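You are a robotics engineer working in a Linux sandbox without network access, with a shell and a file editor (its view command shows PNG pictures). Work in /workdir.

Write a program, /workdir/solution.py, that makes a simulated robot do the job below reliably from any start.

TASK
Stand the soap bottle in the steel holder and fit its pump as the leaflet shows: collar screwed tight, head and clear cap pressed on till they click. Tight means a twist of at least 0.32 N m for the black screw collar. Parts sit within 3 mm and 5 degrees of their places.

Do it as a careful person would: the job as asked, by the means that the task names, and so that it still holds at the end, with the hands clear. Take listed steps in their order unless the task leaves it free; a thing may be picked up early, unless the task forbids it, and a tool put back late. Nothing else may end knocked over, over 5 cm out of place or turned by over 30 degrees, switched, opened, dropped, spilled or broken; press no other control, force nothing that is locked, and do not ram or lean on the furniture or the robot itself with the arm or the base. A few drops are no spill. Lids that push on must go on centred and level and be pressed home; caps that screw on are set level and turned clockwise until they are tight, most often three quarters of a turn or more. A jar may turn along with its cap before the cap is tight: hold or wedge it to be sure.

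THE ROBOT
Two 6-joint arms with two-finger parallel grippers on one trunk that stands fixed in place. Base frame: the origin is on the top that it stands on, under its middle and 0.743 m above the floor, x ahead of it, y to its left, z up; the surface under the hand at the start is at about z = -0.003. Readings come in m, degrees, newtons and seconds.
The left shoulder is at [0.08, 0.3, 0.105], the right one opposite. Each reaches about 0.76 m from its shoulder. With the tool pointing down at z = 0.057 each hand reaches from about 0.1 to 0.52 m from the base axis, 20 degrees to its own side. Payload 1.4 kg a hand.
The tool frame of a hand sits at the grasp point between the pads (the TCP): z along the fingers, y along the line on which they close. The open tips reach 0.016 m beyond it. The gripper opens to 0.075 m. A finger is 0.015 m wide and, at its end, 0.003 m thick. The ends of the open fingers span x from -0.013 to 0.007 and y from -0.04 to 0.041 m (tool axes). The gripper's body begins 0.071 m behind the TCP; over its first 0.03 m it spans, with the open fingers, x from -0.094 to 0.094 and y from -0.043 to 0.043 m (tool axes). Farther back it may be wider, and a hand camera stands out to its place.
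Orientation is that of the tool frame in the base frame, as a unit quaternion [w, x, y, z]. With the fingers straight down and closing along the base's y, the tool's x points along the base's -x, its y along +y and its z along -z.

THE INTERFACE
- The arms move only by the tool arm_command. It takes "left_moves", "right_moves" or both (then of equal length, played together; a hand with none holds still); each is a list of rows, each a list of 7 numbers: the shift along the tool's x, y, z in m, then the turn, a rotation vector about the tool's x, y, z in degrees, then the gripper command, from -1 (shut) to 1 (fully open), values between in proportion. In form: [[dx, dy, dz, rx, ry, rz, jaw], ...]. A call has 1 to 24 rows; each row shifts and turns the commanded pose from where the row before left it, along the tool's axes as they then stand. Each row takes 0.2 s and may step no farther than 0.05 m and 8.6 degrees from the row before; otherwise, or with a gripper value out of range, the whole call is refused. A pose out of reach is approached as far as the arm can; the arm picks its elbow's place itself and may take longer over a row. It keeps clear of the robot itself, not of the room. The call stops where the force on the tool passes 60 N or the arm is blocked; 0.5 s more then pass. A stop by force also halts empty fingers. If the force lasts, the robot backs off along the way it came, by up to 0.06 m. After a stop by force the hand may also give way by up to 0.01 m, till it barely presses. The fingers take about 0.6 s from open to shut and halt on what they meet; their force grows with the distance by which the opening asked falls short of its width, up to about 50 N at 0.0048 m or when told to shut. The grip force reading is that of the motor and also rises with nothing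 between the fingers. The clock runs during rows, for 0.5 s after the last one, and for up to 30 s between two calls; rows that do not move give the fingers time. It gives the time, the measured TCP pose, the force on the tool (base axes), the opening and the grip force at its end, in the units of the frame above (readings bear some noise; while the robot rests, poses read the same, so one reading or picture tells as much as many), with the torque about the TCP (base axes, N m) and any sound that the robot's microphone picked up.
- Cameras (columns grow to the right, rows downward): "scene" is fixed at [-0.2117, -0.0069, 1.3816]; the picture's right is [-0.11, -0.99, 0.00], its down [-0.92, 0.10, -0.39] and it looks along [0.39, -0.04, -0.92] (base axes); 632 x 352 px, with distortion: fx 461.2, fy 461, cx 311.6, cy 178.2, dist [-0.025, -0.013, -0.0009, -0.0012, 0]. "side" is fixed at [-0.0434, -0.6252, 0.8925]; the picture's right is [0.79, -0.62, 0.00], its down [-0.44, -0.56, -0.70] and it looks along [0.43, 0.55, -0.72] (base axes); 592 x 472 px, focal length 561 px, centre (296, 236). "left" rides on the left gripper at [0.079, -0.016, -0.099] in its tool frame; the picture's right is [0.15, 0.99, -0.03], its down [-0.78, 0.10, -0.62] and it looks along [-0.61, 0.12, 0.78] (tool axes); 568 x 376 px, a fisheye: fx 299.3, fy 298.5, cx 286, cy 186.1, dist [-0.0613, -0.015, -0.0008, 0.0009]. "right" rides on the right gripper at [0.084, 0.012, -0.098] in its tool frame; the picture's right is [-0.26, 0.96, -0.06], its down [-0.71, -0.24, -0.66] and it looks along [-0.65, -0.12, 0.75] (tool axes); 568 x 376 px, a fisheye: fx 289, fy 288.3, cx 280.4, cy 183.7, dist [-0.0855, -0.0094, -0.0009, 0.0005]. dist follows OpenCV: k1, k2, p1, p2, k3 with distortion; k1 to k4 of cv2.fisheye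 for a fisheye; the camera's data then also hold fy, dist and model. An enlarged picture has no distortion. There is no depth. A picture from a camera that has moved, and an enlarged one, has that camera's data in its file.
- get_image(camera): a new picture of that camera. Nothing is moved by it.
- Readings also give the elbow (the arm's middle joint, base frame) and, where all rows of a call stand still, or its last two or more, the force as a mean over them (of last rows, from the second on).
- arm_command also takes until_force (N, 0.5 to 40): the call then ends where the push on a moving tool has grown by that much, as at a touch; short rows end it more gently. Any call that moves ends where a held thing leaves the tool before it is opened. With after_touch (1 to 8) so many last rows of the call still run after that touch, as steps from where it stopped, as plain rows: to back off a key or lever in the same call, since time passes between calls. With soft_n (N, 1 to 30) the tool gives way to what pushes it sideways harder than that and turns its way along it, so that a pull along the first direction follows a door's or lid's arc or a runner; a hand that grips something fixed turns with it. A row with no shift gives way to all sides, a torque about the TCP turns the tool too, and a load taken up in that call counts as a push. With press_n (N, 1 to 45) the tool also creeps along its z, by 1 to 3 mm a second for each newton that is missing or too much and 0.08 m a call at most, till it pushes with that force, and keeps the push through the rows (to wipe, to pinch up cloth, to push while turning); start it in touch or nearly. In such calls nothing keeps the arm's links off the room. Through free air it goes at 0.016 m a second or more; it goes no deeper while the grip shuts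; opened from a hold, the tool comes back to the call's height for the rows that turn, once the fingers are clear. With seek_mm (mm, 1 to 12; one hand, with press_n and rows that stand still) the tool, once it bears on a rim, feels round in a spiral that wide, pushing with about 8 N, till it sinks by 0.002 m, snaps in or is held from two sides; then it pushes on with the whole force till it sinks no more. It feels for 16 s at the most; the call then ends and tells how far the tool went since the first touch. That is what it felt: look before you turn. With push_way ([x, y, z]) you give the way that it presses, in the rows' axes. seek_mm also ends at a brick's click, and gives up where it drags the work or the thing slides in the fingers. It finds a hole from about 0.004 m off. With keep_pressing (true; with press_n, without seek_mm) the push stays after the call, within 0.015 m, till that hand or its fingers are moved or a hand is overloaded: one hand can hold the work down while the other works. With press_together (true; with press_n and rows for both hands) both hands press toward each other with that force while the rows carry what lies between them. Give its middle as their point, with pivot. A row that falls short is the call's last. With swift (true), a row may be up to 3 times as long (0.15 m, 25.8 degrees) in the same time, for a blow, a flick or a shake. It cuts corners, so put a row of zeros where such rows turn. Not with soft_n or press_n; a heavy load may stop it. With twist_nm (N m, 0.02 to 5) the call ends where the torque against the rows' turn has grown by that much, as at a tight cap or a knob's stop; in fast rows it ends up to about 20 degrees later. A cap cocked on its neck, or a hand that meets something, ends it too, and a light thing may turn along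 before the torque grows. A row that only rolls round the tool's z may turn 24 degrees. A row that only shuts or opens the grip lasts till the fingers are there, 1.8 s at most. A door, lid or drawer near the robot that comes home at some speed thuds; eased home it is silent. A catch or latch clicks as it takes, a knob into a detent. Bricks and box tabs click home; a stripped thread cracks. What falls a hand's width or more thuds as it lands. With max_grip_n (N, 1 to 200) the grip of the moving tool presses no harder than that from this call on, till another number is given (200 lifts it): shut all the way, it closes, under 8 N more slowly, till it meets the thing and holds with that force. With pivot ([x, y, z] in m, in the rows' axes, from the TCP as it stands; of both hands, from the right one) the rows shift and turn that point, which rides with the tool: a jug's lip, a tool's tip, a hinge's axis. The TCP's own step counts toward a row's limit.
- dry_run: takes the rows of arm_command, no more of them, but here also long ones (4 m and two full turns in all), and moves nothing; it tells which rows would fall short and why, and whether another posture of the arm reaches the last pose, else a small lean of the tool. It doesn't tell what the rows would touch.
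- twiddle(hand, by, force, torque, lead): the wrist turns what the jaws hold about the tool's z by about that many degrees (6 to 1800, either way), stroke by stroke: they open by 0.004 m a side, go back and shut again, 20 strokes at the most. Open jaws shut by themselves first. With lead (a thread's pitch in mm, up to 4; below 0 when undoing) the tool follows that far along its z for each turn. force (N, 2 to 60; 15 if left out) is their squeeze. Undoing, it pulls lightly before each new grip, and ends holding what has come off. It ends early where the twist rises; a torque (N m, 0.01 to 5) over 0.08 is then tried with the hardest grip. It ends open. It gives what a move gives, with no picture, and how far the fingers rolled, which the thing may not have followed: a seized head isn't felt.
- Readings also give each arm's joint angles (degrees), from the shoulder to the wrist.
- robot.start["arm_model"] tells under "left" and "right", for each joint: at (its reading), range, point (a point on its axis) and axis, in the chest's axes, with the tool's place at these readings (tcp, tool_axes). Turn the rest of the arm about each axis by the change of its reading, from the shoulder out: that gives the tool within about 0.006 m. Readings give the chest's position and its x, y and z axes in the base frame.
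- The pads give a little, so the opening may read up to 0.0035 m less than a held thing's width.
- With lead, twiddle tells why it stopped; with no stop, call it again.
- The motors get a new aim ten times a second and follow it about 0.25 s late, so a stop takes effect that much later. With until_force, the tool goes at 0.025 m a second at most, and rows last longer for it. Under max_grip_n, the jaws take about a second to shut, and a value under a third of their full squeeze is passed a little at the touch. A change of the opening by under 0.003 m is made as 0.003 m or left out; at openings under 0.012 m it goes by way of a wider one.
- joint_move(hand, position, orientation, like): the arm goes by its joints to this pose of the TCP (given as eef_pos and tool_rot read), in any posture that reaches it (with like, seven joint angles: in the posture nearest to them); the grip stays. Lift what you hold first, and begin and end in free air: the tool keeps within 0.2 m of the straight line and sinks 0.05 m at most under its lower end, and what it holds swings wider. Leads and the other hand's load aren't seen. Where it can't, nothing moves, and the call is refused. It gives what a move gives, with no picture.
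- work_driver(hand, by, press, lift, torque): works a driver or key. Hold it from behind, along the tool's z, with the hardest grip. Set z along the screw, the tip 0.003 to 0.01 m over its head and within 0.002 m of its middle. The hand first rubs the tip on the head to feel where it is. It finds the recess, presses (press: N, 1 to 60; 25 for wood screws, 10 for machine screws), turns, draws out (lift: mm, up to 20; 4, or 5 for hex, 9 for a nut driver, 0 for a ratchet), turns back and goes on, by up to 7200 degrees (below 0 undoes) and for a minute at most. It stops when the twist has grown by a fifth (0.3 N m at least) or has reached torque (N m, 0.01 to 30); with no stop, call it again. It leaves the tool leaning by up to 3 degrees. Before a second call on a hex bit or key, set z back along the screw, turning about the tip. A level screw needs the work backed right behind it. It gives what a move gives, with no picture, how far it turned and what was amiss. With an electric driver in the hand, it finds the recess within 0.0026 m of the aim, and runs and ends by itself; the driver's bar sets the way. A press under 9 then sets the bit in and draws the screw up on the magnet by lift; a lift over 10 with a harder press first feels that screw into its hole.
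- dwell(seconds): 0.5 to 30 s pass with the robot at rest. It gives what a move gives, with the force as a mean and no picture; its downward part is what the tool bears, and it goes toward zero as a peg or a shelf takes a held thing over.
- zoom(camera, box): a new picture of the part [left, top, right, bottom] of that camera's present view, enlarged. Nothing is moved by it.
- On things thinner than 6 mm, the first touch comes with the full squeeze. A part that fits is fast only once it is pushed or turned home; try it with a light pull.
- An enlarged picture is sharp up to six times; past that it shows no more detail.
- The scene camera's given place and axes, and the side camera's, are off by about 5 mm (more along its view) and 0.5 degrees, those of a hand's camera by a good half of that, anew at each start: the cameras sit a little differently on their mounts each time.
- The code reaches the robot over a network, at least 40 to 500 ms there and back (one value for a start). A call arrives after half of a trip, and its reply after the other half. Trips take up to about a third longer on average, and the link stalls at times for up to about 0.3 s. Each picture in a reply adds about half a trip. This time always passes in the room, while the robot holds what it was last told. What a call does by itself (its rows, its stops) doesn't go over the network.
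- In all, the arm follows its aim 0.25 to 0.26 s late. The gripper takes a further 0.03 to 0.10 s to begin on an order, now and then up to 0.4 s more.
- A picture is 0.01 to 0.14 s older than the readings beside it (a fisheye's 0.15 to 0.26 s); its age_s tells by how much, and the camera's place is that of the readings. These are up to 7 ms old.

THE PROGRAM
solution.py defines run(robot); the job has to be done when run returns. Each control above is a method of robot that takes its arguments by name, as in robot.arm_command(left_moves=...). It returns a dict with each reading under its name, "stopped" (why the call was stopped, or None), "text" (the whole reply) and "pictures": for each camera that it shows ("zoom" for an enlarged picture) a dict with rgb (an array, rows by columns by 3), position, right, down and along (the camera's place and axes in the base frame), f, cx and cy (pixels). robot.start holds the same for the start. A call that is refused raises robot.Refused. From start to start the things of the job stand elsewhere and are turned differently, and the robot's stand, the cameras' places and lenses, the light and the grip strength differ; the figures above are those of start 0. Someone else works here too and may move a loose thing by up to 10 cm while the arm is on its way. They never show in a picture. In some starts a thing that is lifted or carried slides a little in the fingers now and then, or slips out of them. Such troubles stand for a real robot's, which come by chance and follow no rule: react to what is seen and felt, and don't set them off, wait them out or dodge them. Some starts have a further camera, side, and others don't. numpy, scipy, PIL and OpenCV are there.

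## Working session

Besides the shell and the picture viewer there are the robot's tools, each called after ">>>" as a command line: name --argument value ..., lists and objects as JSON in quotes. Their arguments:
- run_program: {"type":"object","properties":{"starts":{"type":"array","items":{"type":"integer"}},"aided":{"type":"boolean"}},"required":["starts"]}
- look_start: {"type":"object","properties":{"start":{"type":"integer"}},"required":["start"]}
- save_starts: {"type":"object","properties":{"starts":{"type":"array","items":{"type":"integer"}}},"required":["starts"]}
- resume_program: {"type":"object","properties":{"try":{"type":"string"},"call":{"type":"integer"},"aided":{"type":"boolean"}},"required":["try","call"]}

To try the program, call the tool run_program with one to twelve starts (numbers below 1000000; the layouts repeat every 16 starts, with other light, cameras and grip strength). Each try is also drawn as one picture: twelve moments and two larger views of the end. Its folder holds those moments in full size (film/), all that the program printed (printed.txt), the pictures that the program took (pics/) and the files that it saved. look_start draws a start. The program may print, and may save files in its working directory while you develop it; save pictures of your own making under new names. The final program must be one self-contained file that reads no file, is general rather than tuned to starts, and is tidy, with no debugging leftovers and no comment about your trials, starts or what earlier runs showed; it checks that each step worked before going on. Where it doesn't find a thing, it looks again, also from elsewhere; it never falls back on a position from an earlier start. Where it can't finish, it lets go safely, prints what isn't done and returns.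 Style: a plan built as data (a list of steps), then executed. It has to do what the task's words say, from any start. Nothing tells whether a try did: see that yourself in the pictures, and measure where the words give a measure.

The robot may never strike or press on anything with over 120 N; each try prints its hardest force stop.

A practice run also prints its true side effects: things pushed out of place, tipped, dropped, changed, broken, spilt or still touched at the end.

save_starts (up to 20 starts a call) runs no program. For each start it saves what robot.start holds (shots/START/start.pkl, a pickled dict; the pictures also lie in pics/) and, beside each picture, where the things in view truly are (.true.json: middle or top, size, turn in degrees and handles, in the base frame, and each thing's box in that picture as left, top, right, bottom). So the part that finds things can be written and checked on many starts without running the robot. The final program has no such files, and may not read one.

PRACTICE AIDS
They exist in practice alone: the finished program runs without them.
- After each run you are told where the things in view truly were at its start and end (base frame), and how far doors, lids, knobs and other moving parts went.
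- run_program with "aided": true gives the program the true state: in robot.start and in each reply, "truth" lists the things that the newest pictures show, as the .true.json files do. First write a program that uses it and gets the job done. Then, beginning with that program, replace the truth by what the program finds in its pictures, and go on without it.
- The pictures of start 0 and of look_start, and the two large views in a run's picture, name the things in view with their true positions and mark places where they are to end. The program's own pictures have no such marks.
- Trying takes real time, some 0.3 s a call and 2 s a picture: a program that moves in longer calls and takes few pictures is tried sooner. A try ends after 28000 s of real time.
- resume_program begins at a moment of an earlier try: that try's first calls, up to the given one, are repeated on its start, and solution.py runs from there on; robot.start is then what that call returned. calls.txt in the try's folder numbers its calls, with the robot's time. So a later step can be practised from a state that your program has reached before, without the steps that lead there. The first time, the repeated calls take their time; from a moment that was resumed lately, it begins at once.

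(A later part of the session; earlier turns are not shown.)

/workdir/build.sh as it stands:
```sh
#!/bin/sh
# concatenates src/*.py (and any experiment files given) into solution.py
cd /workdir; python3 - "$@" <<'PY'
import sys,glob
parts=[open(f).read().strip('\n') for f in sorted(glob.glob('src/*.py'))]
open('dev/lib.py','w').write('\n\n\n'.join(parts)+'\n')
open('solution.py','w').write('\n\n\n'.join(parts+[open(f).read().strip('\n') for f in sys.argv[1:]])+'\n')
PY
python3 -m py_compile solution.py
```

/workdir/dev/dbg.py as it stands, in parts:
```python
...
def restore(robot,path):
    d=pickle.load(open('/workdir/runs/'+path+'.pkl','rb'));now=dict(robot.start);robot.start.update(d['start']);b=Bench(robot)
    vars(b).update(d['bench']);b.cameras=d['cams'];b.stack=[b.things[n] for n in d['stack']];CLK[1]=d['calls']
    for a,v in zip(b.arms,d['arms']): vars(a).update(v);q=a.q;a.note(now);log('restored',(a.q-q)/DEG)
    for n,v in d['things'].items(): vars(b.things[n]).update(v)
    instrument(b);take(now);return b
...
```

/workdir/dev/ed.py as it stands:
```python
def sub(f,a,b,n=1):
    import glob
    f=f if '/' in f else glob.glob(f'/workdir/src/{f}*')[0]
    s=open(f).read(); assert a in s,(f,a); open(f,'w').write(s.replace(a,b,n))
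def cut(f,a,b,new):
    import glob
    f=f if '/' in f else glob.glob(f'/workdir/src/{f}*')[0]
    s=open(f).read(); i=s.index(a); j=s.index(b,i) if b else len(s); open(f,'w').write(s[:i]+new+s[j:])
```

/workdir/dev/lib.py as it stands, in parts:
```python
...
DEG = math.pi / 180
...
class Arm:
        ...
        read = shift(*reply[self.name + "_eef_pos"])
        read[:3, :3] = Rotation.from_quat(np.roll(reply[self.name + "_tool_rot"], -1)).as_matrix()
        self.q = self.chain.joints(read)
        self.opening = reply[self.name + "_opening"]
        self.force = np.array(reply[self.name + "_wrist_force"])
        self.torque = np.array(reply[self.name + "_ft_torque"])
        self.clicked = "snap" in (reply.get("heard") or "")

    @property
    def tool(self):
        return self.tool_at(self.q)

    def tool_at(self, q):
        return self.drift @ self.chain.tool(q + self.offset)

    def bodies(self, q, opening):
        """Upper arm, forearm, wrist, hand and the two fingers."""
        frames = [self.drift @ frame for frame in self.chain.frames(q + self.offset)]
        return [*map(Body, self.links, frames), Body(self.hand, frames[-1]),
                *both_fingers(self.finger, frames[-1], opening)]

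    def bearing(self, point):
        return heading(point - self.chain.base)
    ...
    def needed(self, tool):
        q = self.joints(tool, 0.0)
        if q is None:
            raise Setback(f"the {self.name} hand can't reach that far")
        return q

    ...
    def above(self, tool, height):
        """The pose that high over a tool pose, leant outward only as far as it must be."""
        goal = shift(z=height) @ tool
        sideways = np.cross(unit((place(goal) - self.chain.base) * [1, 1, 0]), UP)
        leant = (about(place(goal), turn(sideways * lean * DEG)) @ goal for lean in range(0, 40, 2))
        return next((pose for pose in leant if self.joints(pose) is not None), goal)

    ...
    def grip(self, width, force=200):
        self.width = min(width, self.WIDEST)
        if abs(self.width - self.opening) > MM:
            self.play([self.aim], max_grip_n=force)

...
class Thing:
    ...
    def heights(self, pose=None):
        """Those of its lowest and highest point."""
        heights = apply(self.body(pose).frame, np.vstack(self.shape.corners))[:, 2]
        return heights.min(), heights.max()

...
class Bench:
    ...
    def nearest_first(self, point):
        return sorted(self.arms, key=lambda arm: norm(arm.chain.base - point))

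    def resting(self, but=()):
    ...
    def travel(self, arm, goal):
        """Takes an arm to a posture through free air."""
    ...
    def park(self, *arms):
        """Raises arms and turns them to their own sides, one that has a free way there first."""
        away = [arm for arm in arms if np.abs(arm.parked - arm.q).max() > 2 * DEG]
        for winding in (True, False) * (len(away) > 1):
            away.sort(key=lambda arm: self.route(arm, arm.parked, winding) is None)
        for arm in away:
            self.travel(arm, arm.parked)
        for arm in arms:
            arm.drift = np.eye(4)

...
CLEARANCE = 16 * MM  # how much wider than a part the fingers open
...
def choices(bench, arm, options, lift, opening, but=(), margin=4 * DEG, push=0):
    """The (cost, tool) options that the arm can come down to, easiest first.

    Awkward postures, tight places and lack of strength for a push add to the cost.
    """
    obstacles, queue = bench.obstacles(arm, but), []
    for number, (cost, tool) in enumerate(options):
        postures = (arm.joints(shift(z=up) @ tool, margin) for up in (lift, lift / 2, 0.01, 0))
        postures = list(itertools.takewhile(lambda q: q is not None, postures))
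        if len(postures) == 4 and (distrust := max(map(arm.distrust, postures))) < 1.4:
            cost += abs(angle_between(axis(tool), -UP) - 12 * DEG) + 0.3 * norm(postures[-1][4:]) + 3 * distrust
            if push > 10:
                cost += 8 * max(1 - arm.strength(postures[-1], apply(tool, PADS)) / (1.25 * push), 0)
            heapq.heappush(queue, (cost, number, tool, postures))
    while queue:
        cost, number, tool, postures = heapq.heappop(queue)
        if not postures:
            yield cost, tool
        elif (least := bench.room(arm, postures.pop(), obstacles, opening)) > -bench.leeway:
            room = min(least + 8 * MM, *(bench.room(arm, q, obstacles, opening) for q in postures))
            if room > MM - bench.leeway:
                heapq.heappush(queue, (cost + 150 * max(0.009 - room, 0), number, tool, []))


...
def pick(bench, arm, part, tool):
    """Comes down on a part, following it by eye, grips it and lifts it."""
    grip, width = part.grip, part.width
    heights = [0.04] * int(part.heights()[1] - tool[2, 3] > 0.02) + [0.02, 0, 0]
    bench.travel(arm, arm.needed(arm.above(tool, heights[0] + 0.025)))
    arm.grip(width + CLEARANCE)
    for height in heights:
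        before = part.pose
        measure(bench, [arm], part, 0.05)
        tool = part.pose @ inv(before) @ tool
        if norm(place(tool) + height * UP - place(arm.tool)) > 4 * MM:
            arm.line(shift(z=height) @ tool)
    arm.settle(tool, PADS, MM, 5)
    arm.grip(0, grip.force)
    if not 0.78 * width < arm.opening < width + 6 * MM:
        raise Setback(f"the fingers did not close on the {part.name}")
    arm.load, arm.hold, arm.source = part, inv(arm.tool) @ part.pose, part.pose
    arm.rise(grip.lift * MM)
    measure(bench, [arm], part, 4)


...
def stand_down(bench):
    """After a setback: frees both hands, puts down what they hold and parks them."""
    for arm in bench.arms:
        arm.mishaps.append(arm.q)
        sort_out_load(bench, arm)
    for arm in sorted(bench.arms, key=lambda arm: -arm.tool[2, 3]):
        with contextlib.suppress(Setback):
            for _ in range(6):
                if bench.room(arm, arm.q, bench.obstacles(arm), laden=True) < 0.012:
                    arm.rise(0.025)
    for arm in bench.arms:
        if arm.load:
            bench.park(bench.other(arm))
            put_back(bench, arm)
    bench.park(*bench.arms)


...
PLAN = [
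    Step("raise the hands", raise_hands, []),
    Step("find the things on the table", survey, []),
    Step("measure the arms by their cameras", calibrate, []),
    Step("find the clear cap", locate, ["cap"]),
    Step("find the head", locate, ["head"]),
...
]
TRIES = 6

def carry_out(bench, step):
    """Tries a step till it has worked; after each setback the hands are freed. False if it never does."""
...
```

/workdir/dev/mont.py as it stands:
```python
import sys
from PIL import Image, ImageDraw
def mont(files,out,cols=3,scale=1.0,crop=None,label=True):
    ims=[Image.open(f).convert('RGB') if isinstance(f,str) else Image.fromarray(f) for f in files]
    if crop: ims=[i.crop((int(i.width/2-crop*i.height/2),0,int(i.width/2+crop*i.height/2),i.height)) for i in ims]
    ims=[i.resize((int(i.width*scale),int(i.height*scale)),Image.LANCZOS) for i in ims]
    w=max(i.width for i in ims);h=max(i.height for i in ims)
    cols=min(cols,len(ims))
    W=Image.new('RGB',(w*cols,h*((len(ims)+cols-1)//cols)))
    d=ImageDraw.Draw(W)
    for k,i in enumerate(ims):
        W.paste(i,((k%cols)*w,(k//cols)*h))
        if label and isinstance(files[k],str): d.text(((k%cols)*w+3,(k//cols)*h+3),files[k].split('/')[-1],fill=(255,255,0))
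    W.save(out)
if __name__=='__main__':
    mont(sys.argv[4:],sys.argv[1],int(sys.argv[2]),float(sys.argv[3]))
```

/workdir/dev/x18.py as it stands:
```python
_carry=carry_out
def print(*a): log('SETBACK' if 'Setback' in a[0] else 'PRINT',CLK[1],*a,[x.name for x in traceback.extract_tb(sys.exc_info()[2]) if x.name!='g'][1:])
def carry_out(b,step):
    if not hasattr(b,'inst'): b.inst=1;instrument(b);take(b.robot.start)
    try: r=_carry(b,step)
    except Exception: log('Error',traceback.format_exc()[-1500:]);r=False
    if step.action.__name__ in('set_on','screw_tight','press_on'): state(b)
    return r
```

>>> run_program --starts '[72,73,74,75,76,78,79,81,82,88]' --aided true

```text
start 72: the program ran to its end; ended at 1103 s after 697 calls; force stops 0; side effects: none; picture: runs/053_start72/film.png
truly, at the start (base frame, m): steel holder middle [0.264, -0.043, 0.007], turned 123.0 degrees; hand soap bottle middle [0.246, 0.171, 0.05], turned -15.0 degrees; foaming pump middle [0.301, 0.216, 0.07], turned 29.0 degrees; black screw collar middle [0.311, -0.26, 0.011], turned 169.0 degrees; white pump head middle [0.158, -0.258, 0.0], turned -66.0 degrees; clear cap middle [0.259, -0.226, 0.017], turned 62.0 degrees; pump leaflet middle [0.501, -0.293, 0.116], turned -87.0 degrees; bottle board middle [0.281, 0.166, 0.044], turned -60.0 degrees; cap board middle [0.261, -0.212, -0.005], turned -86.0 degrees
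truly, at the end (base frame, m): steel holder middle [0.261, -0.043, 0.007], turned 118.0 degrees; hand soap bottle middle [0.261, -0.043, 0.053], turned 25.0 degrees; foaming pump middle [0.261, -0.043, 0.077], turned -15.0 degrees; black screw collar middle [0.261, -0.043, 0.106], turned 176.0 degrees; white pump head middle [0.158, -0.258, 0.0], turned -66.0 degrees; clear cap middle [0.259, -0.226, 0.017], turned 62.0 degrees; cap board middle [0.261, -0.212, -0.005], turned -86.0 degrees; bottle board middle [0.281, 0.164, 0.044], turned -60.0 degrees; pump leaflet middle [0.501, -0.293, 0.116], turned -87.0 degrees

start 73: the program ran to its end; ended at 1040 s after 816 calls; force stops 0; side effects: none; picture: runs/053_start73/film.png
truly, at the start (base frame, m): steel holder middle [0.286, -0.126, 0.012], turned 142.0 degrees; hand soap bottle middle [0.22, 0.036, 0.057], turned -141.0 degrees; foaming pump middle [0.326, 0.066, 0.077], turned 89.0 degrees; black screw collar middle [0.175, -0.284, 0.017], turned -109.0 degrees; white pump head middle [0.239, -0.34, 0.015], turned -2.0 degrees; clear cap middle [0.312, -0.385, 0.015], turned 96.0 degrees; pump leaflet middle [0.481, -0.461, 0.134], turned -96.0 degrees; cap board middle [0.209, -0.351, 0.0], turned -90.0 degrees; bottle board middle [0.278, 0.04, 0.051], turned -100.0 degrees
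truly, at the end (base frame, m): steel holder middle [0.284, -0.126, 0.012], turned 140.0 degrees; hand soap bottle middle [0.285, -0.127, 0.06], turned -132.0 degrees; foaming pump middle [0.284, -0.127, 0.084], turned 61.0 degrees; black screw collar middle [0.285, -0.127, 0.113], turned -127.0 degrees; white pump head middle [0.286, -0.125, 0.152], turned 137.0 degrees; clear cap middle [0.285, -0.127, 0.144], turned -139.0 degrees; cap board middle [0.21, -0.351, 0.0], turned -90.0 degrees; pump leaflet middle [0.481, -0.461, 0.134], turned -96.0 degrees

start 74: the program ran to its end; ended at 1061 s after 760 calls; force stops 0; side effects: none; picture: runs/053_start74/film.png
truly, at the start (base frame, m): steel holder middle [0.256, -0.018, 0.006], turned 171.0 degrees; hand soap bottle middle [0.358, 0.14, 0.05], turned -110.0 degrees; foaming pump middle [0.348, 0.202, 0.07], turned -2.0 degrees; black screw collar middle [0.325, -0.275, 0.011], turned 64.0 degrees; white pump head middle [0.266, -0.172, 0.008], turned -69.0 degrees; clear cap middle [0.223, -0.261, 0.016], turned 108.0 degrees; pump leaflet middle [0.517, -0.305, 0.121], turned -88.0 degrees; bottle board middle [0.306, 0.167, 0.044], turned -88.0 degrees; cap board middle [0.264, -0.235, -0.006], turned -71.0 degrees
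truly, at the end (base frame, m): steel holder middle [0.256, -0.018, 0.006], turned 171.0 degrees; hand soap bottle middle [0.256, -0.018, 0.053], turned -100.0 degrees; foaming pump middle [0.256, -0.019, 0.078], turned -53.0 degrees; black screw collar middle [0.256, -0.018, 0.106], turned -113.0 degrees; white pump head middle [0.256, -0.021, 0.145], turned -9.0 degrees; clear cap middle [0.256, -0.018, 0.137], turned -114.0 degrees; cap board middle [0.264, -0.235, -0.006], turned -71.0 degrees; bottle board middle [0.306, 0.167, 0.044], turned -88.0 degrees; pump leaflet middle [0.517, -0.305, 0.121], turned -88.0 degrees

start 75: the program ran to its end; ended at 1158 s after 733 calls; force stops 0; side effects: none; picture: runs/053_start75/film.png
truly, at the start (base frame, m): steel holder middle [0.337, -0.092, 0.006], turned 167.0 degrees; hand soap bottle middle [0.338, 0.067, 0.053], turned -57.0 degrees; foaming pump middle [0.428, 0.145, 0.073], turned 174.0 degrees; black screw collar middle [0.245, -0.379, 0.004], turned -121.0 degrees; white pump head middle [0.414, -0.267, 0.009], turned -167.0 degrees; clear cap middle [0.366, -0.348, 0.017], turned 16.0 degrees; cap board middle [0.358, -0.354, -0.006], turned -77.0 degrees; bottle board middle [0.381, 0.113, 0.046], turned -94.0 degrees; pump leaflet middle [0.584, -0.407, 0.133], turned -87.0 degrees
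truly, at the end (base frame, m): steel holder middle [0.337, -0.09, 0.006], turned 163.0 degrees; hand soap bottle middle [0.336, -0.09, 0.056], turned -17.0 degrees; foaming pump middle [0.336, -0.091, 0.081], turned 134.0 degrees; black screw collar middle [0.336, -0.09, 0.11], turned -149.0 degrees; white pump head middle [0.337, -0.088, 0.151], turned 162.0 degrees; clear cap middle [0.336, -0.09, 0.142], turned -75.0 degrees; cap board middle [0.358, -0.354, -0.006], turned -77.0 degrees; pump leaflet middle [0.584, -0.407, 0.133], turned -87.0 degrees

start 76: the program ran to its end; ended at 1160 s after 741 calls; force stops 0; side effects: none; picture: runs/053_start76/film.png
truly, at the start (base frame, m): steel holder middle [0.32, 0.05, 0.008], turned -9.0 degrees; hand soap bottle middle [0.285, 0.15, 0.054], turned 38.0 degrees; foaming pump middle [0.335, 0.276, 0.074], turned 55.0 degrees; black screw collar middle [0.339, -0.227, 0.013], turned -164.0 degrees; white pump head middle [0.292, -0.081, 0.003], turned -144.0 degrees; clear cap middle [0.397, -0.16, 0.011], turned 164.0 degrees; pump leaflet middle [0.512, -0.33, 0.135], turned -93.0 degrees; bottle board middle [0.305, 0.229, 0.047], turned -70.0 degrees; cap board middle [0.272, -0.218, -0.004], turned -130.0 degrees
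truly, at the end (base frame, m): steel holder middle [0.32, 0.05, 0.008], turned -9.0 degrees; hand soap bottle middle [0.321, 0.049, 0.057], turned 81.0 degrees; foaming pump middle [0.321, 0.049, 0.082], turned 16.0 degrees; black screw collar middle [0.321, 0.049, 0.112], turned 89.0 degrees; white pump head middle [0.321, 0.047, 0.152], turned -10.0 degrees; clear cap middle [0.321, 0.049, 0.143], turned -92.0 degrees; bottle board middle [0.305, 0.23, 0.047], turned -70.0 degrees; cap board middle [0.272, -0.218, -0.004], turned -130.0 degrees; pump leaflet middle [0.517, -0.329, 0.135], turned -94.0 degrees

start 78: the program ran to its end; ended at 1273 s after 832 calls; force stops 0; side effects: none; picture: runs/053_start78/film.png
truly, at the start (base frame, m): steel holder middle [0.346, -0.034, 0.015], turned 23.0 degrees; hand soap bottle middle [0.019, 0.104, 0.051], turned 9.0 degrees; foaming pump middle [0.16, 0.192, 0.077], turned -112.0 degrees; black screw collar middle [0.404, -0.162, 0.02], turned -104.0 degrees; white pump head middle [0.432, -0.218, 0.018], turned 2.0 degrees; clear cap middle [0.447, -0.132, 0.026], turned 133.0 degrees; cap board middle [0.405, -0.202, 0.003], turned -47.0 degrees; bottle board middle [0.148, 0.14, 0.052], turned -51.0 degrees; pump leaflet middle [0.687, -0.121, 0.138], turned -52.0 degrees
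truly, at the end (base frame, m): steel holder middle [0.346, -0.034, 0.015], turned 23.0 degrees; hand soap bottle middle [0.346, -0.034, 0.061], turned 23.0 degrees; foaming pump middle [0.346, -0.035, 0.085], turned -153.0 degrees; black screw collar middle [0.346, -0.034, 0.113], turned -99.0 degrees; white pump head middle [0.348, -0.034, 0.15], turned 113.0 degrees; clear cap middle [0.346, -0.034, 0.142], turned -79.0 degrees; bottle board middle [0.148, 0.14, 0.052], turned -51.0 degrees; cap board middle [0.405, -0.202, 0.003], turned -47.0 degrees

start 79: the program ran to its end; ended at 1025 s after 750 calls; force stops 0; side effects: none; picture: runs/053_start79/film.png
truly, at the start (base frame, m): steel holder middle [0.257, -0.112, 0.007], turned 40.0 degrees; hand soap bottle middle [0.349, 0.044, 0.054], turned -57.0 degrees; foaming pump middle [0.355, 0.139, 0.074], turned 85.0 degrees; black screw collar middle [0.226, -0.37, 0.012], turned -147.0 degrees; white pump head middle [0.365, -0.327, 0.01], turned -60.0 degrees; clear cap middle [0.282, -0.338, 0.018], turned 117.0 degrees; cap board middle [0.292, -0.356, -0.005], turned -121.0 degrees; bottle board middle [0.315, 0.099, 0.047], turned -83.0 degrees; pump leaflet middle [0.556, -0.461, 0.114], turned -95.0 degrees
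truly, at the end (base frame, m): steel holder middle [0.257, -0.112, 0.007], turned 40.0 degrees; hand soap bottle middle [0.257, -0.112, 0.057], turned -51.0 degrees; foaming pump middle [0.257, -0.112, 0.082], turned 53.0 degrees; black screw collar middle [0.257, -0.112, 0.112], turned -145.0 degrees; white pump head middle [0.255, -0.113, 0.152], turned -51.0 degrees; clear cap middle [0.257, -0.112, 0.144], turned -148.0 degrees; cap board middle [0.292, -0.356, -0.005], turned -121.0 degrees; pump leaflet middle [0.556, -0.461, 0.114], turned -95.0 degrees

start 81: the program ran to its end; ended at 1123 s after 803 calls; force stops 0; side effects: none; picture: runs/053_start81/film.png
truly, at the start (base frame, m): steel holder middle [0.336, -0.064, 0.015], turned -175.0 degrees; hand soap bottle middle [0.396, 0.092, 0.06], turned -167.0 degrees; foaming pump middle [0.414, 0.184, 0.08], turned 6.0 degrees; black screw collar middle [0.387, -0.196, 0.02], turned 173.0 degrees; white pump head middle [0.217, -0.164, 0.01], turned -117.0 degrees; clear cap middle [0.258, -0.29, 0.026], turned 170.0 degrees; cap board middle [0.339, -0.243, 0.003], turned -95.0 degrees; bottle board middle [0.37, 0.152, 0.054], turned -92.0 degrees; pump leaflet middle [0.55, -0.424, 0.126], turned -87.0 degrees
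truly, at the end (base frame, m): steel holder middle [0.337, -0.064, 0.015], turned -175.0 degrees; hand soap bottle middle [0.337, -0.064, 0.063], turned -175.0 degrees; foaming pump middle [0.337, -0.063, 0.087], turned -32.0 degrees; black screw collar middle [0.337, -0.064, 0.116], turned 81.0 degrees; white pump head middle [0.335, -0.063, 0.155], turned -85.0 degrees; clear cap middle [0.337, -0.064, 0.147], turned -118.0 degrees; cap board middle [0.339, -0.243, 0.003], turned -95.0 degrees; pump leaflet middle [0.55, -0.424, 0.126], turned -87.0 degrees; bottle board middle [0.37, 0.152, 0.054], turned -92.0 degrees

start 82: the program ran to its end; ended at 1168 s after 718 calls; force stops 0; side effects: none; picture: runs/053_start82/film.png
truly, at the start (base frame, m): steel holder middle [0.351, -0.006, 0.006], turned -74.0 degrees; hand soap bottle middle [0.336, 0.203, 0.05], turned 54.0 degrees; foaming pump middle [0.416, 0.17, 0.069], turned -89.0 degrees; black screw collar middle [0.236, -0.155, 0.007], turned -178.0 degrees; white pump head middle [0.324, -0.214, 0.009], turned 141.0 degrees; clear cap middle [0.189, -0.169, 0.009], turned 74.0 degrees; cap board middle [0.293, -0.261, -0.005], turned -121.0 degrees; bottle board middle [0.369, 0.145, 0.044], turned -100.0 degrees; pump leaflet middle [0.563, -0.413, 0.114], turned -98.0 degrees
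truly, at the end (base frame, m): steel holder middle [0.351, -0.006, 0.006], turned -74.0 degrees; hand soap bottle middle [0.351, -0.007, 0.052], turned 16.0 degrees; foaming pump middle [0.35, -0.007, 0.076], turned -113.0 degrees; black screw collar middle [0.351, -0.007, 0.104], turned 139.0 degrees; white pump head middle [0.35, -0.005, 0.142], turned -161.0 degrees; clear cap middle [0.351, -0.007, 0.134], turned 128.0 degrees; cap board middle [0.293, -0.261, -0.005], turned -121.0 degrees; pump leaflet middle [0.563, -0.413, 0.114], turned -98.0 degrees; bottle board middle [0.368, 0.145, 0.044], turned -100.0 degrees

start 88: the program ran to its end; ended at 1753 s after 1102 calls; force stops 0; side effects: none; picture: runs/053_start88/film.png
truly, at the start (base frame, m): steel holder middle [0.264, -0.043, 0.007], turned 123.0 degrees; hand soap bottle middle [0.246, 0.171, 0.05], turned -15.0 degrees; foaming pump middle [0.301, 0.216, 0.07], turned 29.0 degrees; black screw collar middle [0.311, -0.26, 0.011], turned 169.0 degrees; white pump head middle [0.157, -0.246, 0.002], turned -84.0 degrees; clear cap middle [0.259, -0.226, 0.017], turned 63.0 degrees; pump leaflet middle [0.501, -0.293, 0.116], turned -87.0 degrees; bottle board middle [0.281, 0.166, 0.044], turned -60.0 degrees; cap board middle [0.261, -0.212, -0.005], turned -86.0 degrees
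truly, at the end (base frame, m): steel holder middle [0.265, -0.043, 0.007], turned 123.0 degrees; hand soap bottle middle [0.265, -0.042, 0.053], turned 33.0 degrees; foaming pump middle [0.264, -0.042, 0.077], turned -19.0 degrees; black screw collar middle [0.265, -0.042, 0.106], turned 172.0 degrees; white pump head middle [0.265, -0.044, 0.144], turned 33.0 degrees; clear cap middle [0.265, -0.042, 0.136], turned -122.0 degrees; cap board middle [0.261, -0.212, -0.005], turned -86.0 degrees; bottle board middle [0.281, 0.165, 0.044], turned -60.0 degrees; pump leaflet middle [0.501, -0.293, 0.116], turned -87.0 degrees
```

```bash
cd /workdir; for d in runs/053_*; do echo "-- $d"; grep -h "SETBACK\|PRINT\|Error\|OOR" $d/log.txt | cut -c1-260; done; grep -n "plan head" runs/053_start{72,88}/log.txt | cut -c1-200
```

```text
-- runs/053_start72
   OOR ["right hand out of reach, approached as far as the arm can: row 14 (row 14: the arm would meet the robot's body; short by 0.023 m and 6.0 degrees)"] 14 (array([-41., -32.,  -4.,  83.,   1.,  -1.]), array([-26., -12.,  53.,  71.,  18.,  36.]))
SETBACK 543 Setback in the step 'set the head on the pump': the right arm: out of reach. ['set_on', 'fetch', 'pick', 'travel', 'follow', 'play']
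   OOR ["right hand out of reach, approached as far as the arm can: row 13 (row 13: the arm would meet the robot's body; short by 0.007 m and 2.0 degrees)"] 14 (array([-40., -32.,  -4.,  83.,   1.,  -0.]), array([-26., -12.,  53.,  71.,  18.,  36.]))
SETBACK 576 Setback in the step 'set the head on the pump': the right arm: out of reach. ['set_on', 'fetch', 'pick', 'travel', 'follow', 'play']
   OOR ["right hand out of reach, approached as far as the arm can: row 13 (row 13: the arm would meet the robot's body; short by 0.009 m and 2.0 degrees)"] 14 (array([-40., -33.,  -4.,  83.,   0.,   0.]), array([-24., -15.,  53.,  71.,  17.,  38.]))
SETBACK 607 Setback in the step 'set the head on the pump': the right arm: out of reach. ['set_on', 'fetch', 'pick', 'travel', 'follow', 'play']
SETBACK 637 Setback in the step 'set the head on the pump': no hand can take the head where it is. ['set_on', 'fetch', 'plan_grasp']
SETBACK 663 Setback in the step 'set the head on the pump': no hand can take the head where it is. ['set_on', 'fetch', 'plan_grasp']
SETBACK 689 Setback in the step 'set the head on the pump': no hand can take the head where it is. ['set_on', 'fetch', 'plan_grasp']
PRINT 697 Not done: set the head on the pump; press the head till it clicks; set the clear cap on the collar; press the clear cap till it clicks. []
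-- runs/053_start73
PRINT 816 The bottle stands in its holder with pump, collar, head and cap fitted. []
-- runs/053_start74
PRINT 760 The bottle stands in its holder with pump, collar, head and cap fitted. []
-- runs/053_start75
PRINT 733 The bottle stands in its holder with pump, collar, head and cap fitted. []
-- runs/053_start76
PRINT 741 The bottle stands in its holder with pump, collar, head and cap fitted. []
-- runs/053_start78
   OOR ['right hand out of reach, approached as far as the arm can: row 8 (row 8: the arm would meet the other arm; short by 0.012 m and 1.0 degrees)'] 8 (array([-40., -32.,  -3.,  82.,   0.,  -1.]), array([ 91.,  24., -25.,  64., -17.,  80.]))
SETBACK 182 Setback in the step 'put the pump into the bottle': the right arm: out of reach. ['set_on', 'locate', 'inspect', 'close_view', 'look_from', 'travel', 'follow', 'play']
PRINT 832 The bottle stands in its holder with pump, collar, head and cap fitted. []
-- runs/053_start79
PRINT 750 The bottle stands in its holder with pump, collar, head and cap fitted. []
-- runs/053_start81
SETBACK 749 Setback in the step 'press the clear cap till it clicks': the cap sits 0.4 mm aside, 1.8 mm high and 0 degrees off. ['press_on', 'confirm']
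PRINT 803 The bottle stands in its holder with pump, collar, head and cap fitted. []
-- runs/053_start82
PRINT 718 The bottle stands in its holder with pump, collar, head and cap fitted. []
-- runs/053_start88
   OOR ["right hand out of reach, approached as far as the arm can: row 3 (row 3: the arm would meet the robot's body; short by 0.005 m and 1.0 degrees)"] 3 (array([-42., -33.,  -4.,  83.,   2.,  -1.]), array([ 66., -10.,  46.,  72., -13., -28.]))
SETBACK 663 Setback in the step 'set the head on the pump': the right arm: out of reach. ['set_on', 'fetch', 'pick', 'travel', 'follow', 'play']
   OOR ["right hand out of reach, approached as far as the arm can: row 1 (row 1: the arm would meet the robot's body; short by 0.026 m and 1.0 degrees)"] 1 (array([-41., -32.,  -4.,  83.,   1.,  -0.]), array([ 53., -30.,  51.,  69.,  -3., -44.]))
SETBACK 701 Setback in the step 'set the head on the pump': the right arm: out of reach. ['set_on', 'fetch', 'pick', 'travel', 'follow', 'play']
   OOR ["right hand out of reach, approached as far as the arm can: row 1 (row 1: the arm would meet the robot's body; short by 0.025 m and 1.0 degrees)"] 1 (array([-41., -32.,  -4.,  83.,   0.,  -1.]), array([ 53., -31.,  51.,  70.,  -2., -43.]))
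SETBACK 735 Setback in the step 'set the head on the pump': the right arm: out of reach. ['set_on', 'fetch', 'pick', 'travel', 'follow', 'play']
   OOR ["right hand out of reach, approached as far as the arm can: row 3 (row 3: the arm would meet the robot's body; short by 0.005 m and 1.0 degrees)"] 3 (array([-40., -32.,  -4.,  83.,   0.,  -0.]), array([ 66., -10.,  46.,  72., -13., -29.]))
SETBACK 776 Setback in the step 'set the head on the pump': the right arm: out of reach. ['set_on', 'fetch', 'pick', 'travel', 'follow', 'play']
   OOR ["right hand out of reach, approached as far as the arm can: row 1 (row 1: the arm would meet the robot's body; short by 0.027 m and 1.0 degrees)"] 1 (array([-40., -32.,  -4.,  83.,  -0.,   0.]), array([ 53., -31.,  51.,  70.,  -2., -44.]))
SETBACK 811 Setback in the step 'set the head on the pump': the right arm: out of reach. ['set_on', 'fetch', 'pick', 'travel', 'follow', 'play']
PRINT 1102 The bottle stands in its holder with pump, collar, head and cap fitted. []
runs/053_start72/log.txt:101: plan head right LAYOVER 90 q [-26.  -5.  59.  58.  18.  36.] lean 29
runs/053_start72/log.txt:109: plan head right LAYOVER 90 q [-26.  -5.  59.  58.  18.  36.] lean 29
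runs/053_start72/log.txt:117: plan head right LAYOVER 90 q [-24.  -8.  60.  57.  17.  38.] lean 27
runs/053_start88/log.txt:113: plan head right LAYOVER 90 q [ 66.  -4.  53.  60. -13. -28.] lean 24
runs/053_start88/log.txt:121: plan head right LAYOVER 90 q [ 53. -27.  60.  57.  -3. -44.] lean 2
runs/053_start88/log.txt:129: plan head right LAYOVER 90 q [ 53. -27.  60.  57.  -2. -43.] lean 2
runs/053_start88/log.txt:137: plan head right LAYOVER 90 q [ 66.  -4.  53.  60. -13. -29.] lean 24
runs/053_start88/log.txt:145: plan head right LAYOVER 90 q [ 53. -27.  60.  57.  -2. -44.] lean 2
runs/053_start88/log.txt:153: plan head left LAYOVER 90 q [-78.  34.   9.  -1.  -6.   5.] lean 51
runs/053_start88/log.txt:160: plan head left LAYOVER 0 q [-5. 12. 38. 56. 21. 61.] lean 26
runs/053_start88/log.txt:167: plan head left direct q [ 23.   1.  40.  41. -16.  52.] lean 17
```

```bash
cd /workdir && grep -A30 "== press_on cap" runs/053_start81/log.txt | cut -c1-190 | grep -v TRUE; grep -h "push.* 48 " runs/053_*/log.txt runs/051_*/log.txt | sed 's/  */ /g' | awk '{printf "%s; ", $0}' | sed 's/push [0-9]* 48//g'
```

```text
== press_on cap [987.6, 708] cpu 187 rss 359
 watch ('right', array([ 38.,  16., -25.,  82.,   6., -15.])) ('left', array([-38., -21.,  36.,  20., -26., -32.]))
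  meas 715 cap #77 sc [0.55 0.59] [0.51 0.53] side 0.2 z 20.0 tilt 0.2 spin 0.0 P106.36 hold [23.2 -1.3 52.9]
  meas 718 cap #78 sc [0.57 0.61] [0.53 0.54] side 0.1 z 20.0 tilt 0.2 spin 0.0 P106.37 hold [13.8 -0.7 35.7]
  push 744 48  F [ 3.1  2.9 43.9]
  meas 749 cap #79 sc [0.57 0.59] [0.51 0.59] side 0.4 z 20.0 tilt 0.4 spin 0.0 P106.35 hold [18.   2.5 50. ]
SETBACK 749 Setback in the step 'press the clear cap till it clicks': the cap sits 0.4 mm aside, 1.8 mm high and 0 degrees off. ['press_on', 'confirm']
 stood down 757
  recog 766 holder #80 [0.66 0.62] sup 367 True [347. -66.  84.] t0 h45
== press_on cap [1058.9, 766] cpu 207 rss 359
 watch ('right', array([ 41.,  16., -26.,  82.,  -9.,  24.])) ('left', array([-54., -29.,  48.,  13.,   1.,  87.]))
  meas 774 cap #81 sc [0.59 0.53] [0.6 0.6] side 0.4 z 20.1 tilt 0.4 spin 0.0 P106.16 hold [25.   1.1 51.7]
  meas 777 cap #82 sc [0.61 0.53] [0.61 0.58] side 0.4 z 20.1 tilt 0.5 spin 0.0 P106.17 hold [14.8  1.3 37.7]
   !! [1103.2, 791] None snap
  push 791 48 click F [-0.5 -0.5 22.7]
  meas 796 cap #83 sc [0.61 0.52] [0.61 0.59] side 0.1 z 18.9 tilt 0.6 spin 0.0 P106.08 hold [19.9 -1.4 48.3]
PRINT 803 The bottle stands in its holder with pump, collar, head and cap fitted. []
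  click F [-0.4 0.1 32.4];   click F [ 0.5 0.5 18.2];   click F [ 1.5 1.7 31. ];   click F [-0.2 -0.7 14.2];   click F [ 0.7 0.5 27.2];   click F [1.1 1.2 5.5];   click F [ 0.6 1.6 22.6];   click F [-1.2 2.3 13. ];   click F [-3.9 -4.2 7.9];   click F [ 0.2 -0.2 18.4];   click F [-0.6 0.7 24.9];   click F [-0.7 -2.3 8.1];   click F [-0.8 0. 12.9];   F [ 3.1 2.9 43.9];   click F [-0.5 -0.5 22.7];   click F [-2. -1.5 9.9];   click F [-2.2 -2.4 19.2];   click F [-3.1 5.1 9.3];   click F [-1.2 -2.2 28.9];   click F [ 1. 1.1 28.5];   click F [-1.4 -0.7 15.8];   click F [ 2.8 3. 12.1];   click F [ 0.2 0.7 17. ];   click F [-0.4 0.7 32.2];   click F [-1.5 -1.2 9. ];   click F [0.2 0.6 8.5];   click F [ 1. 0.9 18. ];   click F [-5.6 -8.1 4.3];   click F [-3.5 1.9 30.1];   click F [ 0. 0. 30.7];   click F [ 0.5 -1.8 32.1];   click F [ 2.5 2.7 20.7];   click F [ 1.9 1.2 24.2];   click F [-1.1 -1.3 15.9];   click F [ 0.5 1.8 32.5];   click F [-1.2 -0.1 12.4];   click F [ 0.2 0. 31.5]; 
```

```bash
cd /workdir && python3 - <<'E'
import sys; sys.path.insert(0,'dev')
from ed import *
sub('85','''    bench.travel(arm, arm.needed(arm.above(tool, heights[0] + 0.025)))
    arm.grip(width + CLEARANCE)
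''','''    arm.grip(width + CLEARANCE)
    bench.travel(arm, arm.needed(arm.above(tool, heights[0] + 0.025)))
''')
sub('85','''        if len(postures) == 4 and (distrust := max(map(arm.distrust, postures))) < 1.4:
''','''        if len(postures) == 4 and ((distrust := max(map(arm.distrust, postures))) < 1.4 or bench.leeway):
''')
sub('85','''        arm.mishaps.append(arm.q)
''','''        if arm.away:
            arm.mishaps.append(arm.q)
''')
sub('70','''        return sorted(self.arms, key=lambda arm: norm(arm.chain.base - point))
''','''        """The arms; one that has had mishaps counts as farther off."""
        return sorted(self.arms, key=lambda arm: norm(arm.chain.base - point) + 0.22 * len(arm.mishaps))
''')
sub('70','if np.abs(arm.parked - arm.q).max() > 2 * DEG]','if arm.away]')
sub('55','''    @property
    def gripping(self):''','''    @property
    def away(self):
        """Whether the arm is anywhere but parked."""
        return np.abs(self.parked - self.q).max() > 2.5 * DEG

    @property
    def gripping(self):''')
sub('95','TRIES = 6','TRIES = 8')
E
cat > dev/x25.py <<'E'
FROM={}
def run(robot):
    import os
    k=os.getcwd().split('start')[-1];path,first=FROM[k]
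    b=restore(robot,path);b.inst=1
    for step in PLAN[first:]:
        if not carry_out(b,step): break
E
ls runs/053_start{72,88}/state*; grep "== set_on head" runs/053_start{72,88}/log.txt | cut -c1-80
```

```text
runs/053_start72/state108.pkl
runs/053_start72/state187.pkl
runs/053_start72/state255.pkl
runs/053_start72/state316.pkl
runs/053_start72/state528.pkl
runs/053_start72/state561.pkl
runs/053_start72/state592.pkl
runs/053_start72/state623.pkl
runs/053_start72/state649.pkl
runs/053_start72/state675.pkl
runs/053_start88/state1059.pkl
runs/053_start88/state247.pkl
runs/053_start88/state305.pkl
runs/053_start88/state366.pkl
runs/053_start88/state431.pkl
runs/053_start88/state635.pkl
runs/053_start88/state681.pkl
runs/053_start88/state720.pkl
runs/053_start88/state753.pkl
runs/053_start88/state794.pkl
runs/053_start88/state829.pkl
runs/053_start88/state980.pkl
runs/053_start88/state982.pkl
runs/053_start72/log.txt:== set_on head [780.8, 528] cpu 162 rss 359
runs/053_start72/log.txt:== set_on head [843.2, 561] cpu 179 rss 359
runs/053_start72/log.txt:== set_on head [904.0, 592] cpu 198 rss 359
runs/053_start72/log.txt:== set_on head [964.5, 623] cpu 215 rss 359
runs/053_start72/log.txt:== set_on head [1013.1, 649] cpu 233 rss 359
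runs/053_start72/log.txt:== set_on head [1061.8, 675] cpu 251 rss 359
runs/053_start88/log.txt:== set_on head [952.6, 635] cpu 221 rss 359
runs/053_start88/log.txt:== set_on head [1043.4, 681] cpu 251 rss 359
runs/053_start88/log.txt:== set_on head [1115.7, 720] cpu 270 rss 359
runs/053_start88/log.txt:== set_on head [1181.7, 753] cpu 289 rss 359
runs/053_start88/log.txt:== set_on head [1263.9, 794] cpu 314 rss 359
runs/053_start88/log.txt:== set_on head [1329.7, 829] cpu 331 rss 359
```

```bash
cd /workdir && sed -i 's/max() > 2.5 \* DEG/max() > 3 * DEG/' src/55_arm.py && sed -i "s|^FROM=.*|FROM={'72':('053_start72/state528',11),'88':('053_start88/state635',11)}|" dev/x25.py && ./build.sh dev/dbg.py dev/x18.py dev/x25.py
```

```text
(no output)
```

>>> resume_program --try "053_start72" --call 528 --aided true

```text
start 72: the program ran to its end; ended at 1075 s after 198 calls; force stops 0; side effects: pump head is still touched; picture: runs/054_start72/film.png
truly, at the start (base frame, m): steel holder middle [0.264, -0.043, 0.007], turned 123.0 degrees; hand soap bottle middle [0.246, 0.171, 0.05], turned -15.0 degrees; foaming pump middle [0.301, 0.216, 0.07], turned 29.0 degrees; black screw collar middle [0.311, -0.26, 0.011], turned 169.0 degrees; white pump head middle [0.158, -0.258, 0.0], turned -66.0 degrees; clear cap middle [0.259, -0.226, 0.017], turned 62.0 degrees; pump leaflet middle [0.501, -0.293, 0.116], turned -87.0 degrees; bottle board middle [0.281, 0.166, 0.044], turned -60.0 degrees; cap board middle [0.261, -0.212, -0.005], turned -86.0 degrees
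truly, at the end (base frame, m): steel holder middle [0.261, -0.043, 0.007], turned 118.0 degrees; hand soap bottle middle [0.261, -0.044, 0.075], turned 26.0 degrees; foaming pump middle [0.26, -0.044, 0.099], turned -14.0 degrees; black screw collar middle [0.261, -0.043, 0.128], turned 176.0 degrees; white pump head middle [0.263, -0.042, 0.166], turned 115.0 degrees; clear cap middle [0.262, -0.228, 0.017], turned -28.0 degrees; cap board middle [0.261, -0.212, -0.005], turned -86.0 degrees; bottle board middle [0.281, 0.164, 0.044], turned -60.0 degrees; pump leaflet middle [0.501, -0.293, 0.116], turned -87.0 degrees
```

>>> resume_program --try "053_start88" --call 635 --aided true

```text
start 88: the program ran to its end; ended at 1494 s after 364 calls; force stops 0; side effects: none; picture: runs/055_start88/film.png
truly, at the start (base frame, m): steel holder middle [0.264, -0.043, 0.007], turned 123.0 degrees; hand soap bottle middle [0.246, 0.171, 0.05], turned -15.0 degrees; foaming pump middle [0.301, 0.216, 0.07], turned 29.0 degrees; black screw collar middle [0.311, -0.26, 0.011], turned 169.0 degrees; white pump head middle [0.157, -0.246, 0.002], turned -84.0 degrees; clear cap middle [0.259, -0.226, 0.017], turned 63.0 degrees; pump leaflet middle [0.501, -0.293, 0.116], turned -87.0 degrees; bottle board middle [0.281, 0.166, 0.044], turned -60.0 degrees; cap board middle [0.261, -0.212, -0.005], turned -86.0 degrees
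truly, at the end (base frame, m): steel holder middle [0.265, -0.043, 0.007], turned 123.0 degrees; hand soap bottle middle [0.265, -0.044, 0.053], turned 33.0 degrees; foaming pump middle [0.264, -0.044, 0.077], turned -19.0 degrees; black screw collar middle [0.265, -0.044, 0.106], turned 172.0 degrees; white pump head middle [0.266, -0.043, 0.144], turned 122.0 degrees; clear cap middle [0.265, -0.044, 0.136], turned -129.0 degrees; cap board middle [0.261, -0.212, -0.005], turned -86.0 degrees; bottle board middle [0.281, 0.165, 0.044], turned -60.0 degrees; pump leaflet middle [0.501, -0.293, 0.116], turned -87.0 degrees
```

```bash
cd /workdir && for d in runs/054_* runs/055_*; do echo "-- $d"; grep -h "SETBACK\|PRINT\|Error\|OOR\| plan " $d/log.txt | cut -c1-260; done
```

```text
-- runs/054_start72
 plan head right LAYOVER 90 q [-26.  -5.  59.  58.  18.  36.] lean 29
 plan head right LAYOVER 0 q [-52.  22.  26.  54.  27.  62.] lean 29
 plan head right direct q [-35.   4.  35.  47.  10. -80.] lean 10
SETBACK 690 Setback in the step 'set the head on the pump': the head isn't seen where it should be. ['set_on', 'square_up', 'measure']
SETBACK 696 Setback in the step 'set the head on the pump': there is no place to put the head down. ['stand_down', 'put_back']
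SETBACK 700 Setback in the step 'set the head on the pump': there is no place to put the head down. ['stand_down', 'put_back']
SETBACK 704 Setback in the step 'set the head on the pump': there is no place to put the head down. ['stand_down', 'put_back']
SETBACK 708 Setback in the step 'set the head on the pump': there is no place to put the head down. ['stand_down', 'put_back']
SETBACK 712 Setback in the step 'set the head on the pump': there is no place to put the head down. ['stand_down', 'put_back']
SETBACK 716 Setback in the step 'set the head on the pump': there is no place to put the head down. ['stand_down', 'put_back']
SETBACK 720 Setback in the step 'set the head on the pump': there is no place to put the head down. ['stand_down', 'put_back']
-- runs/055_start88
 plan head right LAYOVER 90 q [ 66.  -4.  53.  60. -13. -29.] lean 24
 plan head right LAYOVER 0 q [ -7.  15.  36.  59. -21. -39.] lean 29
 plan head right direct q [-35.   5.  34.  48.  10. -81.] lean 10
 plan cap right direct q [-18. -24.  67.  40.  29. 101.] lean 29
```

```bash
cd /workdir && grep -B14 -m1 "SETBACK" runs/054_start72/log.txt | cut -c1-190; ls runs/054_start72/m0*.jpg | tail -3 | xargs python3 dev/mont.py v/a.png 1 0.9
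```

```text
 plan head right direct q [-35.   4.  35.  47.  10. -80.] lean 10
  meas 646 head #13 sc [0.78]  at [ 268.9 -475.7    2.8] t2 hold [ 9.2  0.6 55.7]
  meas 648 head #14 sc [0.77]  at [ 268.7 -475.2    2.6] t2 hold [ 4.1 -1.3 27.6]
  meas 650 head #15 sc [0.83]  at [ 269.7 -474.     2.6] t2 hold [ 0.8 -2.1  8.8]
  gripped 18.7
  meas 657 head #16 sc [0.78]  at [ 267.  -472.3   40. ] t2 hold [ 0.7 -0.   7.8]
 watch ('right', array([ 53.,  11., -14.,  78.,  -1.,   6.])) ('left', array([-40., -34.,  48.,  23., -30., -27.]))
  meas 665 head #17 sc [0.76 0.56] [0.59 0.64] side 2.0 z 61.7 tilt 0.1 spin 0.9 P105.73 hold [ 0.1 -0.1  8.5]
  meas 672 head #18 sc [0.75 0.64] [0.63 0.67] side 0.2 z 43.1 tilt 0.3 spin -0.1 P105.71 hold [ 0.1 -0.2  8.5]
  push 674 3  F [-1.5 -1.2  1.3]
  meas 676 head #19 sc [0.72 0.69] [0.64 0.67] side 0.1 z 39.1 tilt 0.3 spin -0.2 P105.69 hold [ 0.1 -0.2  8.6]
   !! [1015.9, 686] None snap
  push 686 48 click F [-0.7  0.  30.5]
  meas 690 head #20 sc [0.19 0.23] [0.64 0.68] side 3.1 z 36.9 tilt 2.0 spin -0.5 P105.69 hold [-4.6 -1.  -0.4]
SETBACK 690 Setback in the step 'set the head on the pump': the head isn't seen where it should be. ['set_on', 'square_up', 'measure']
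```

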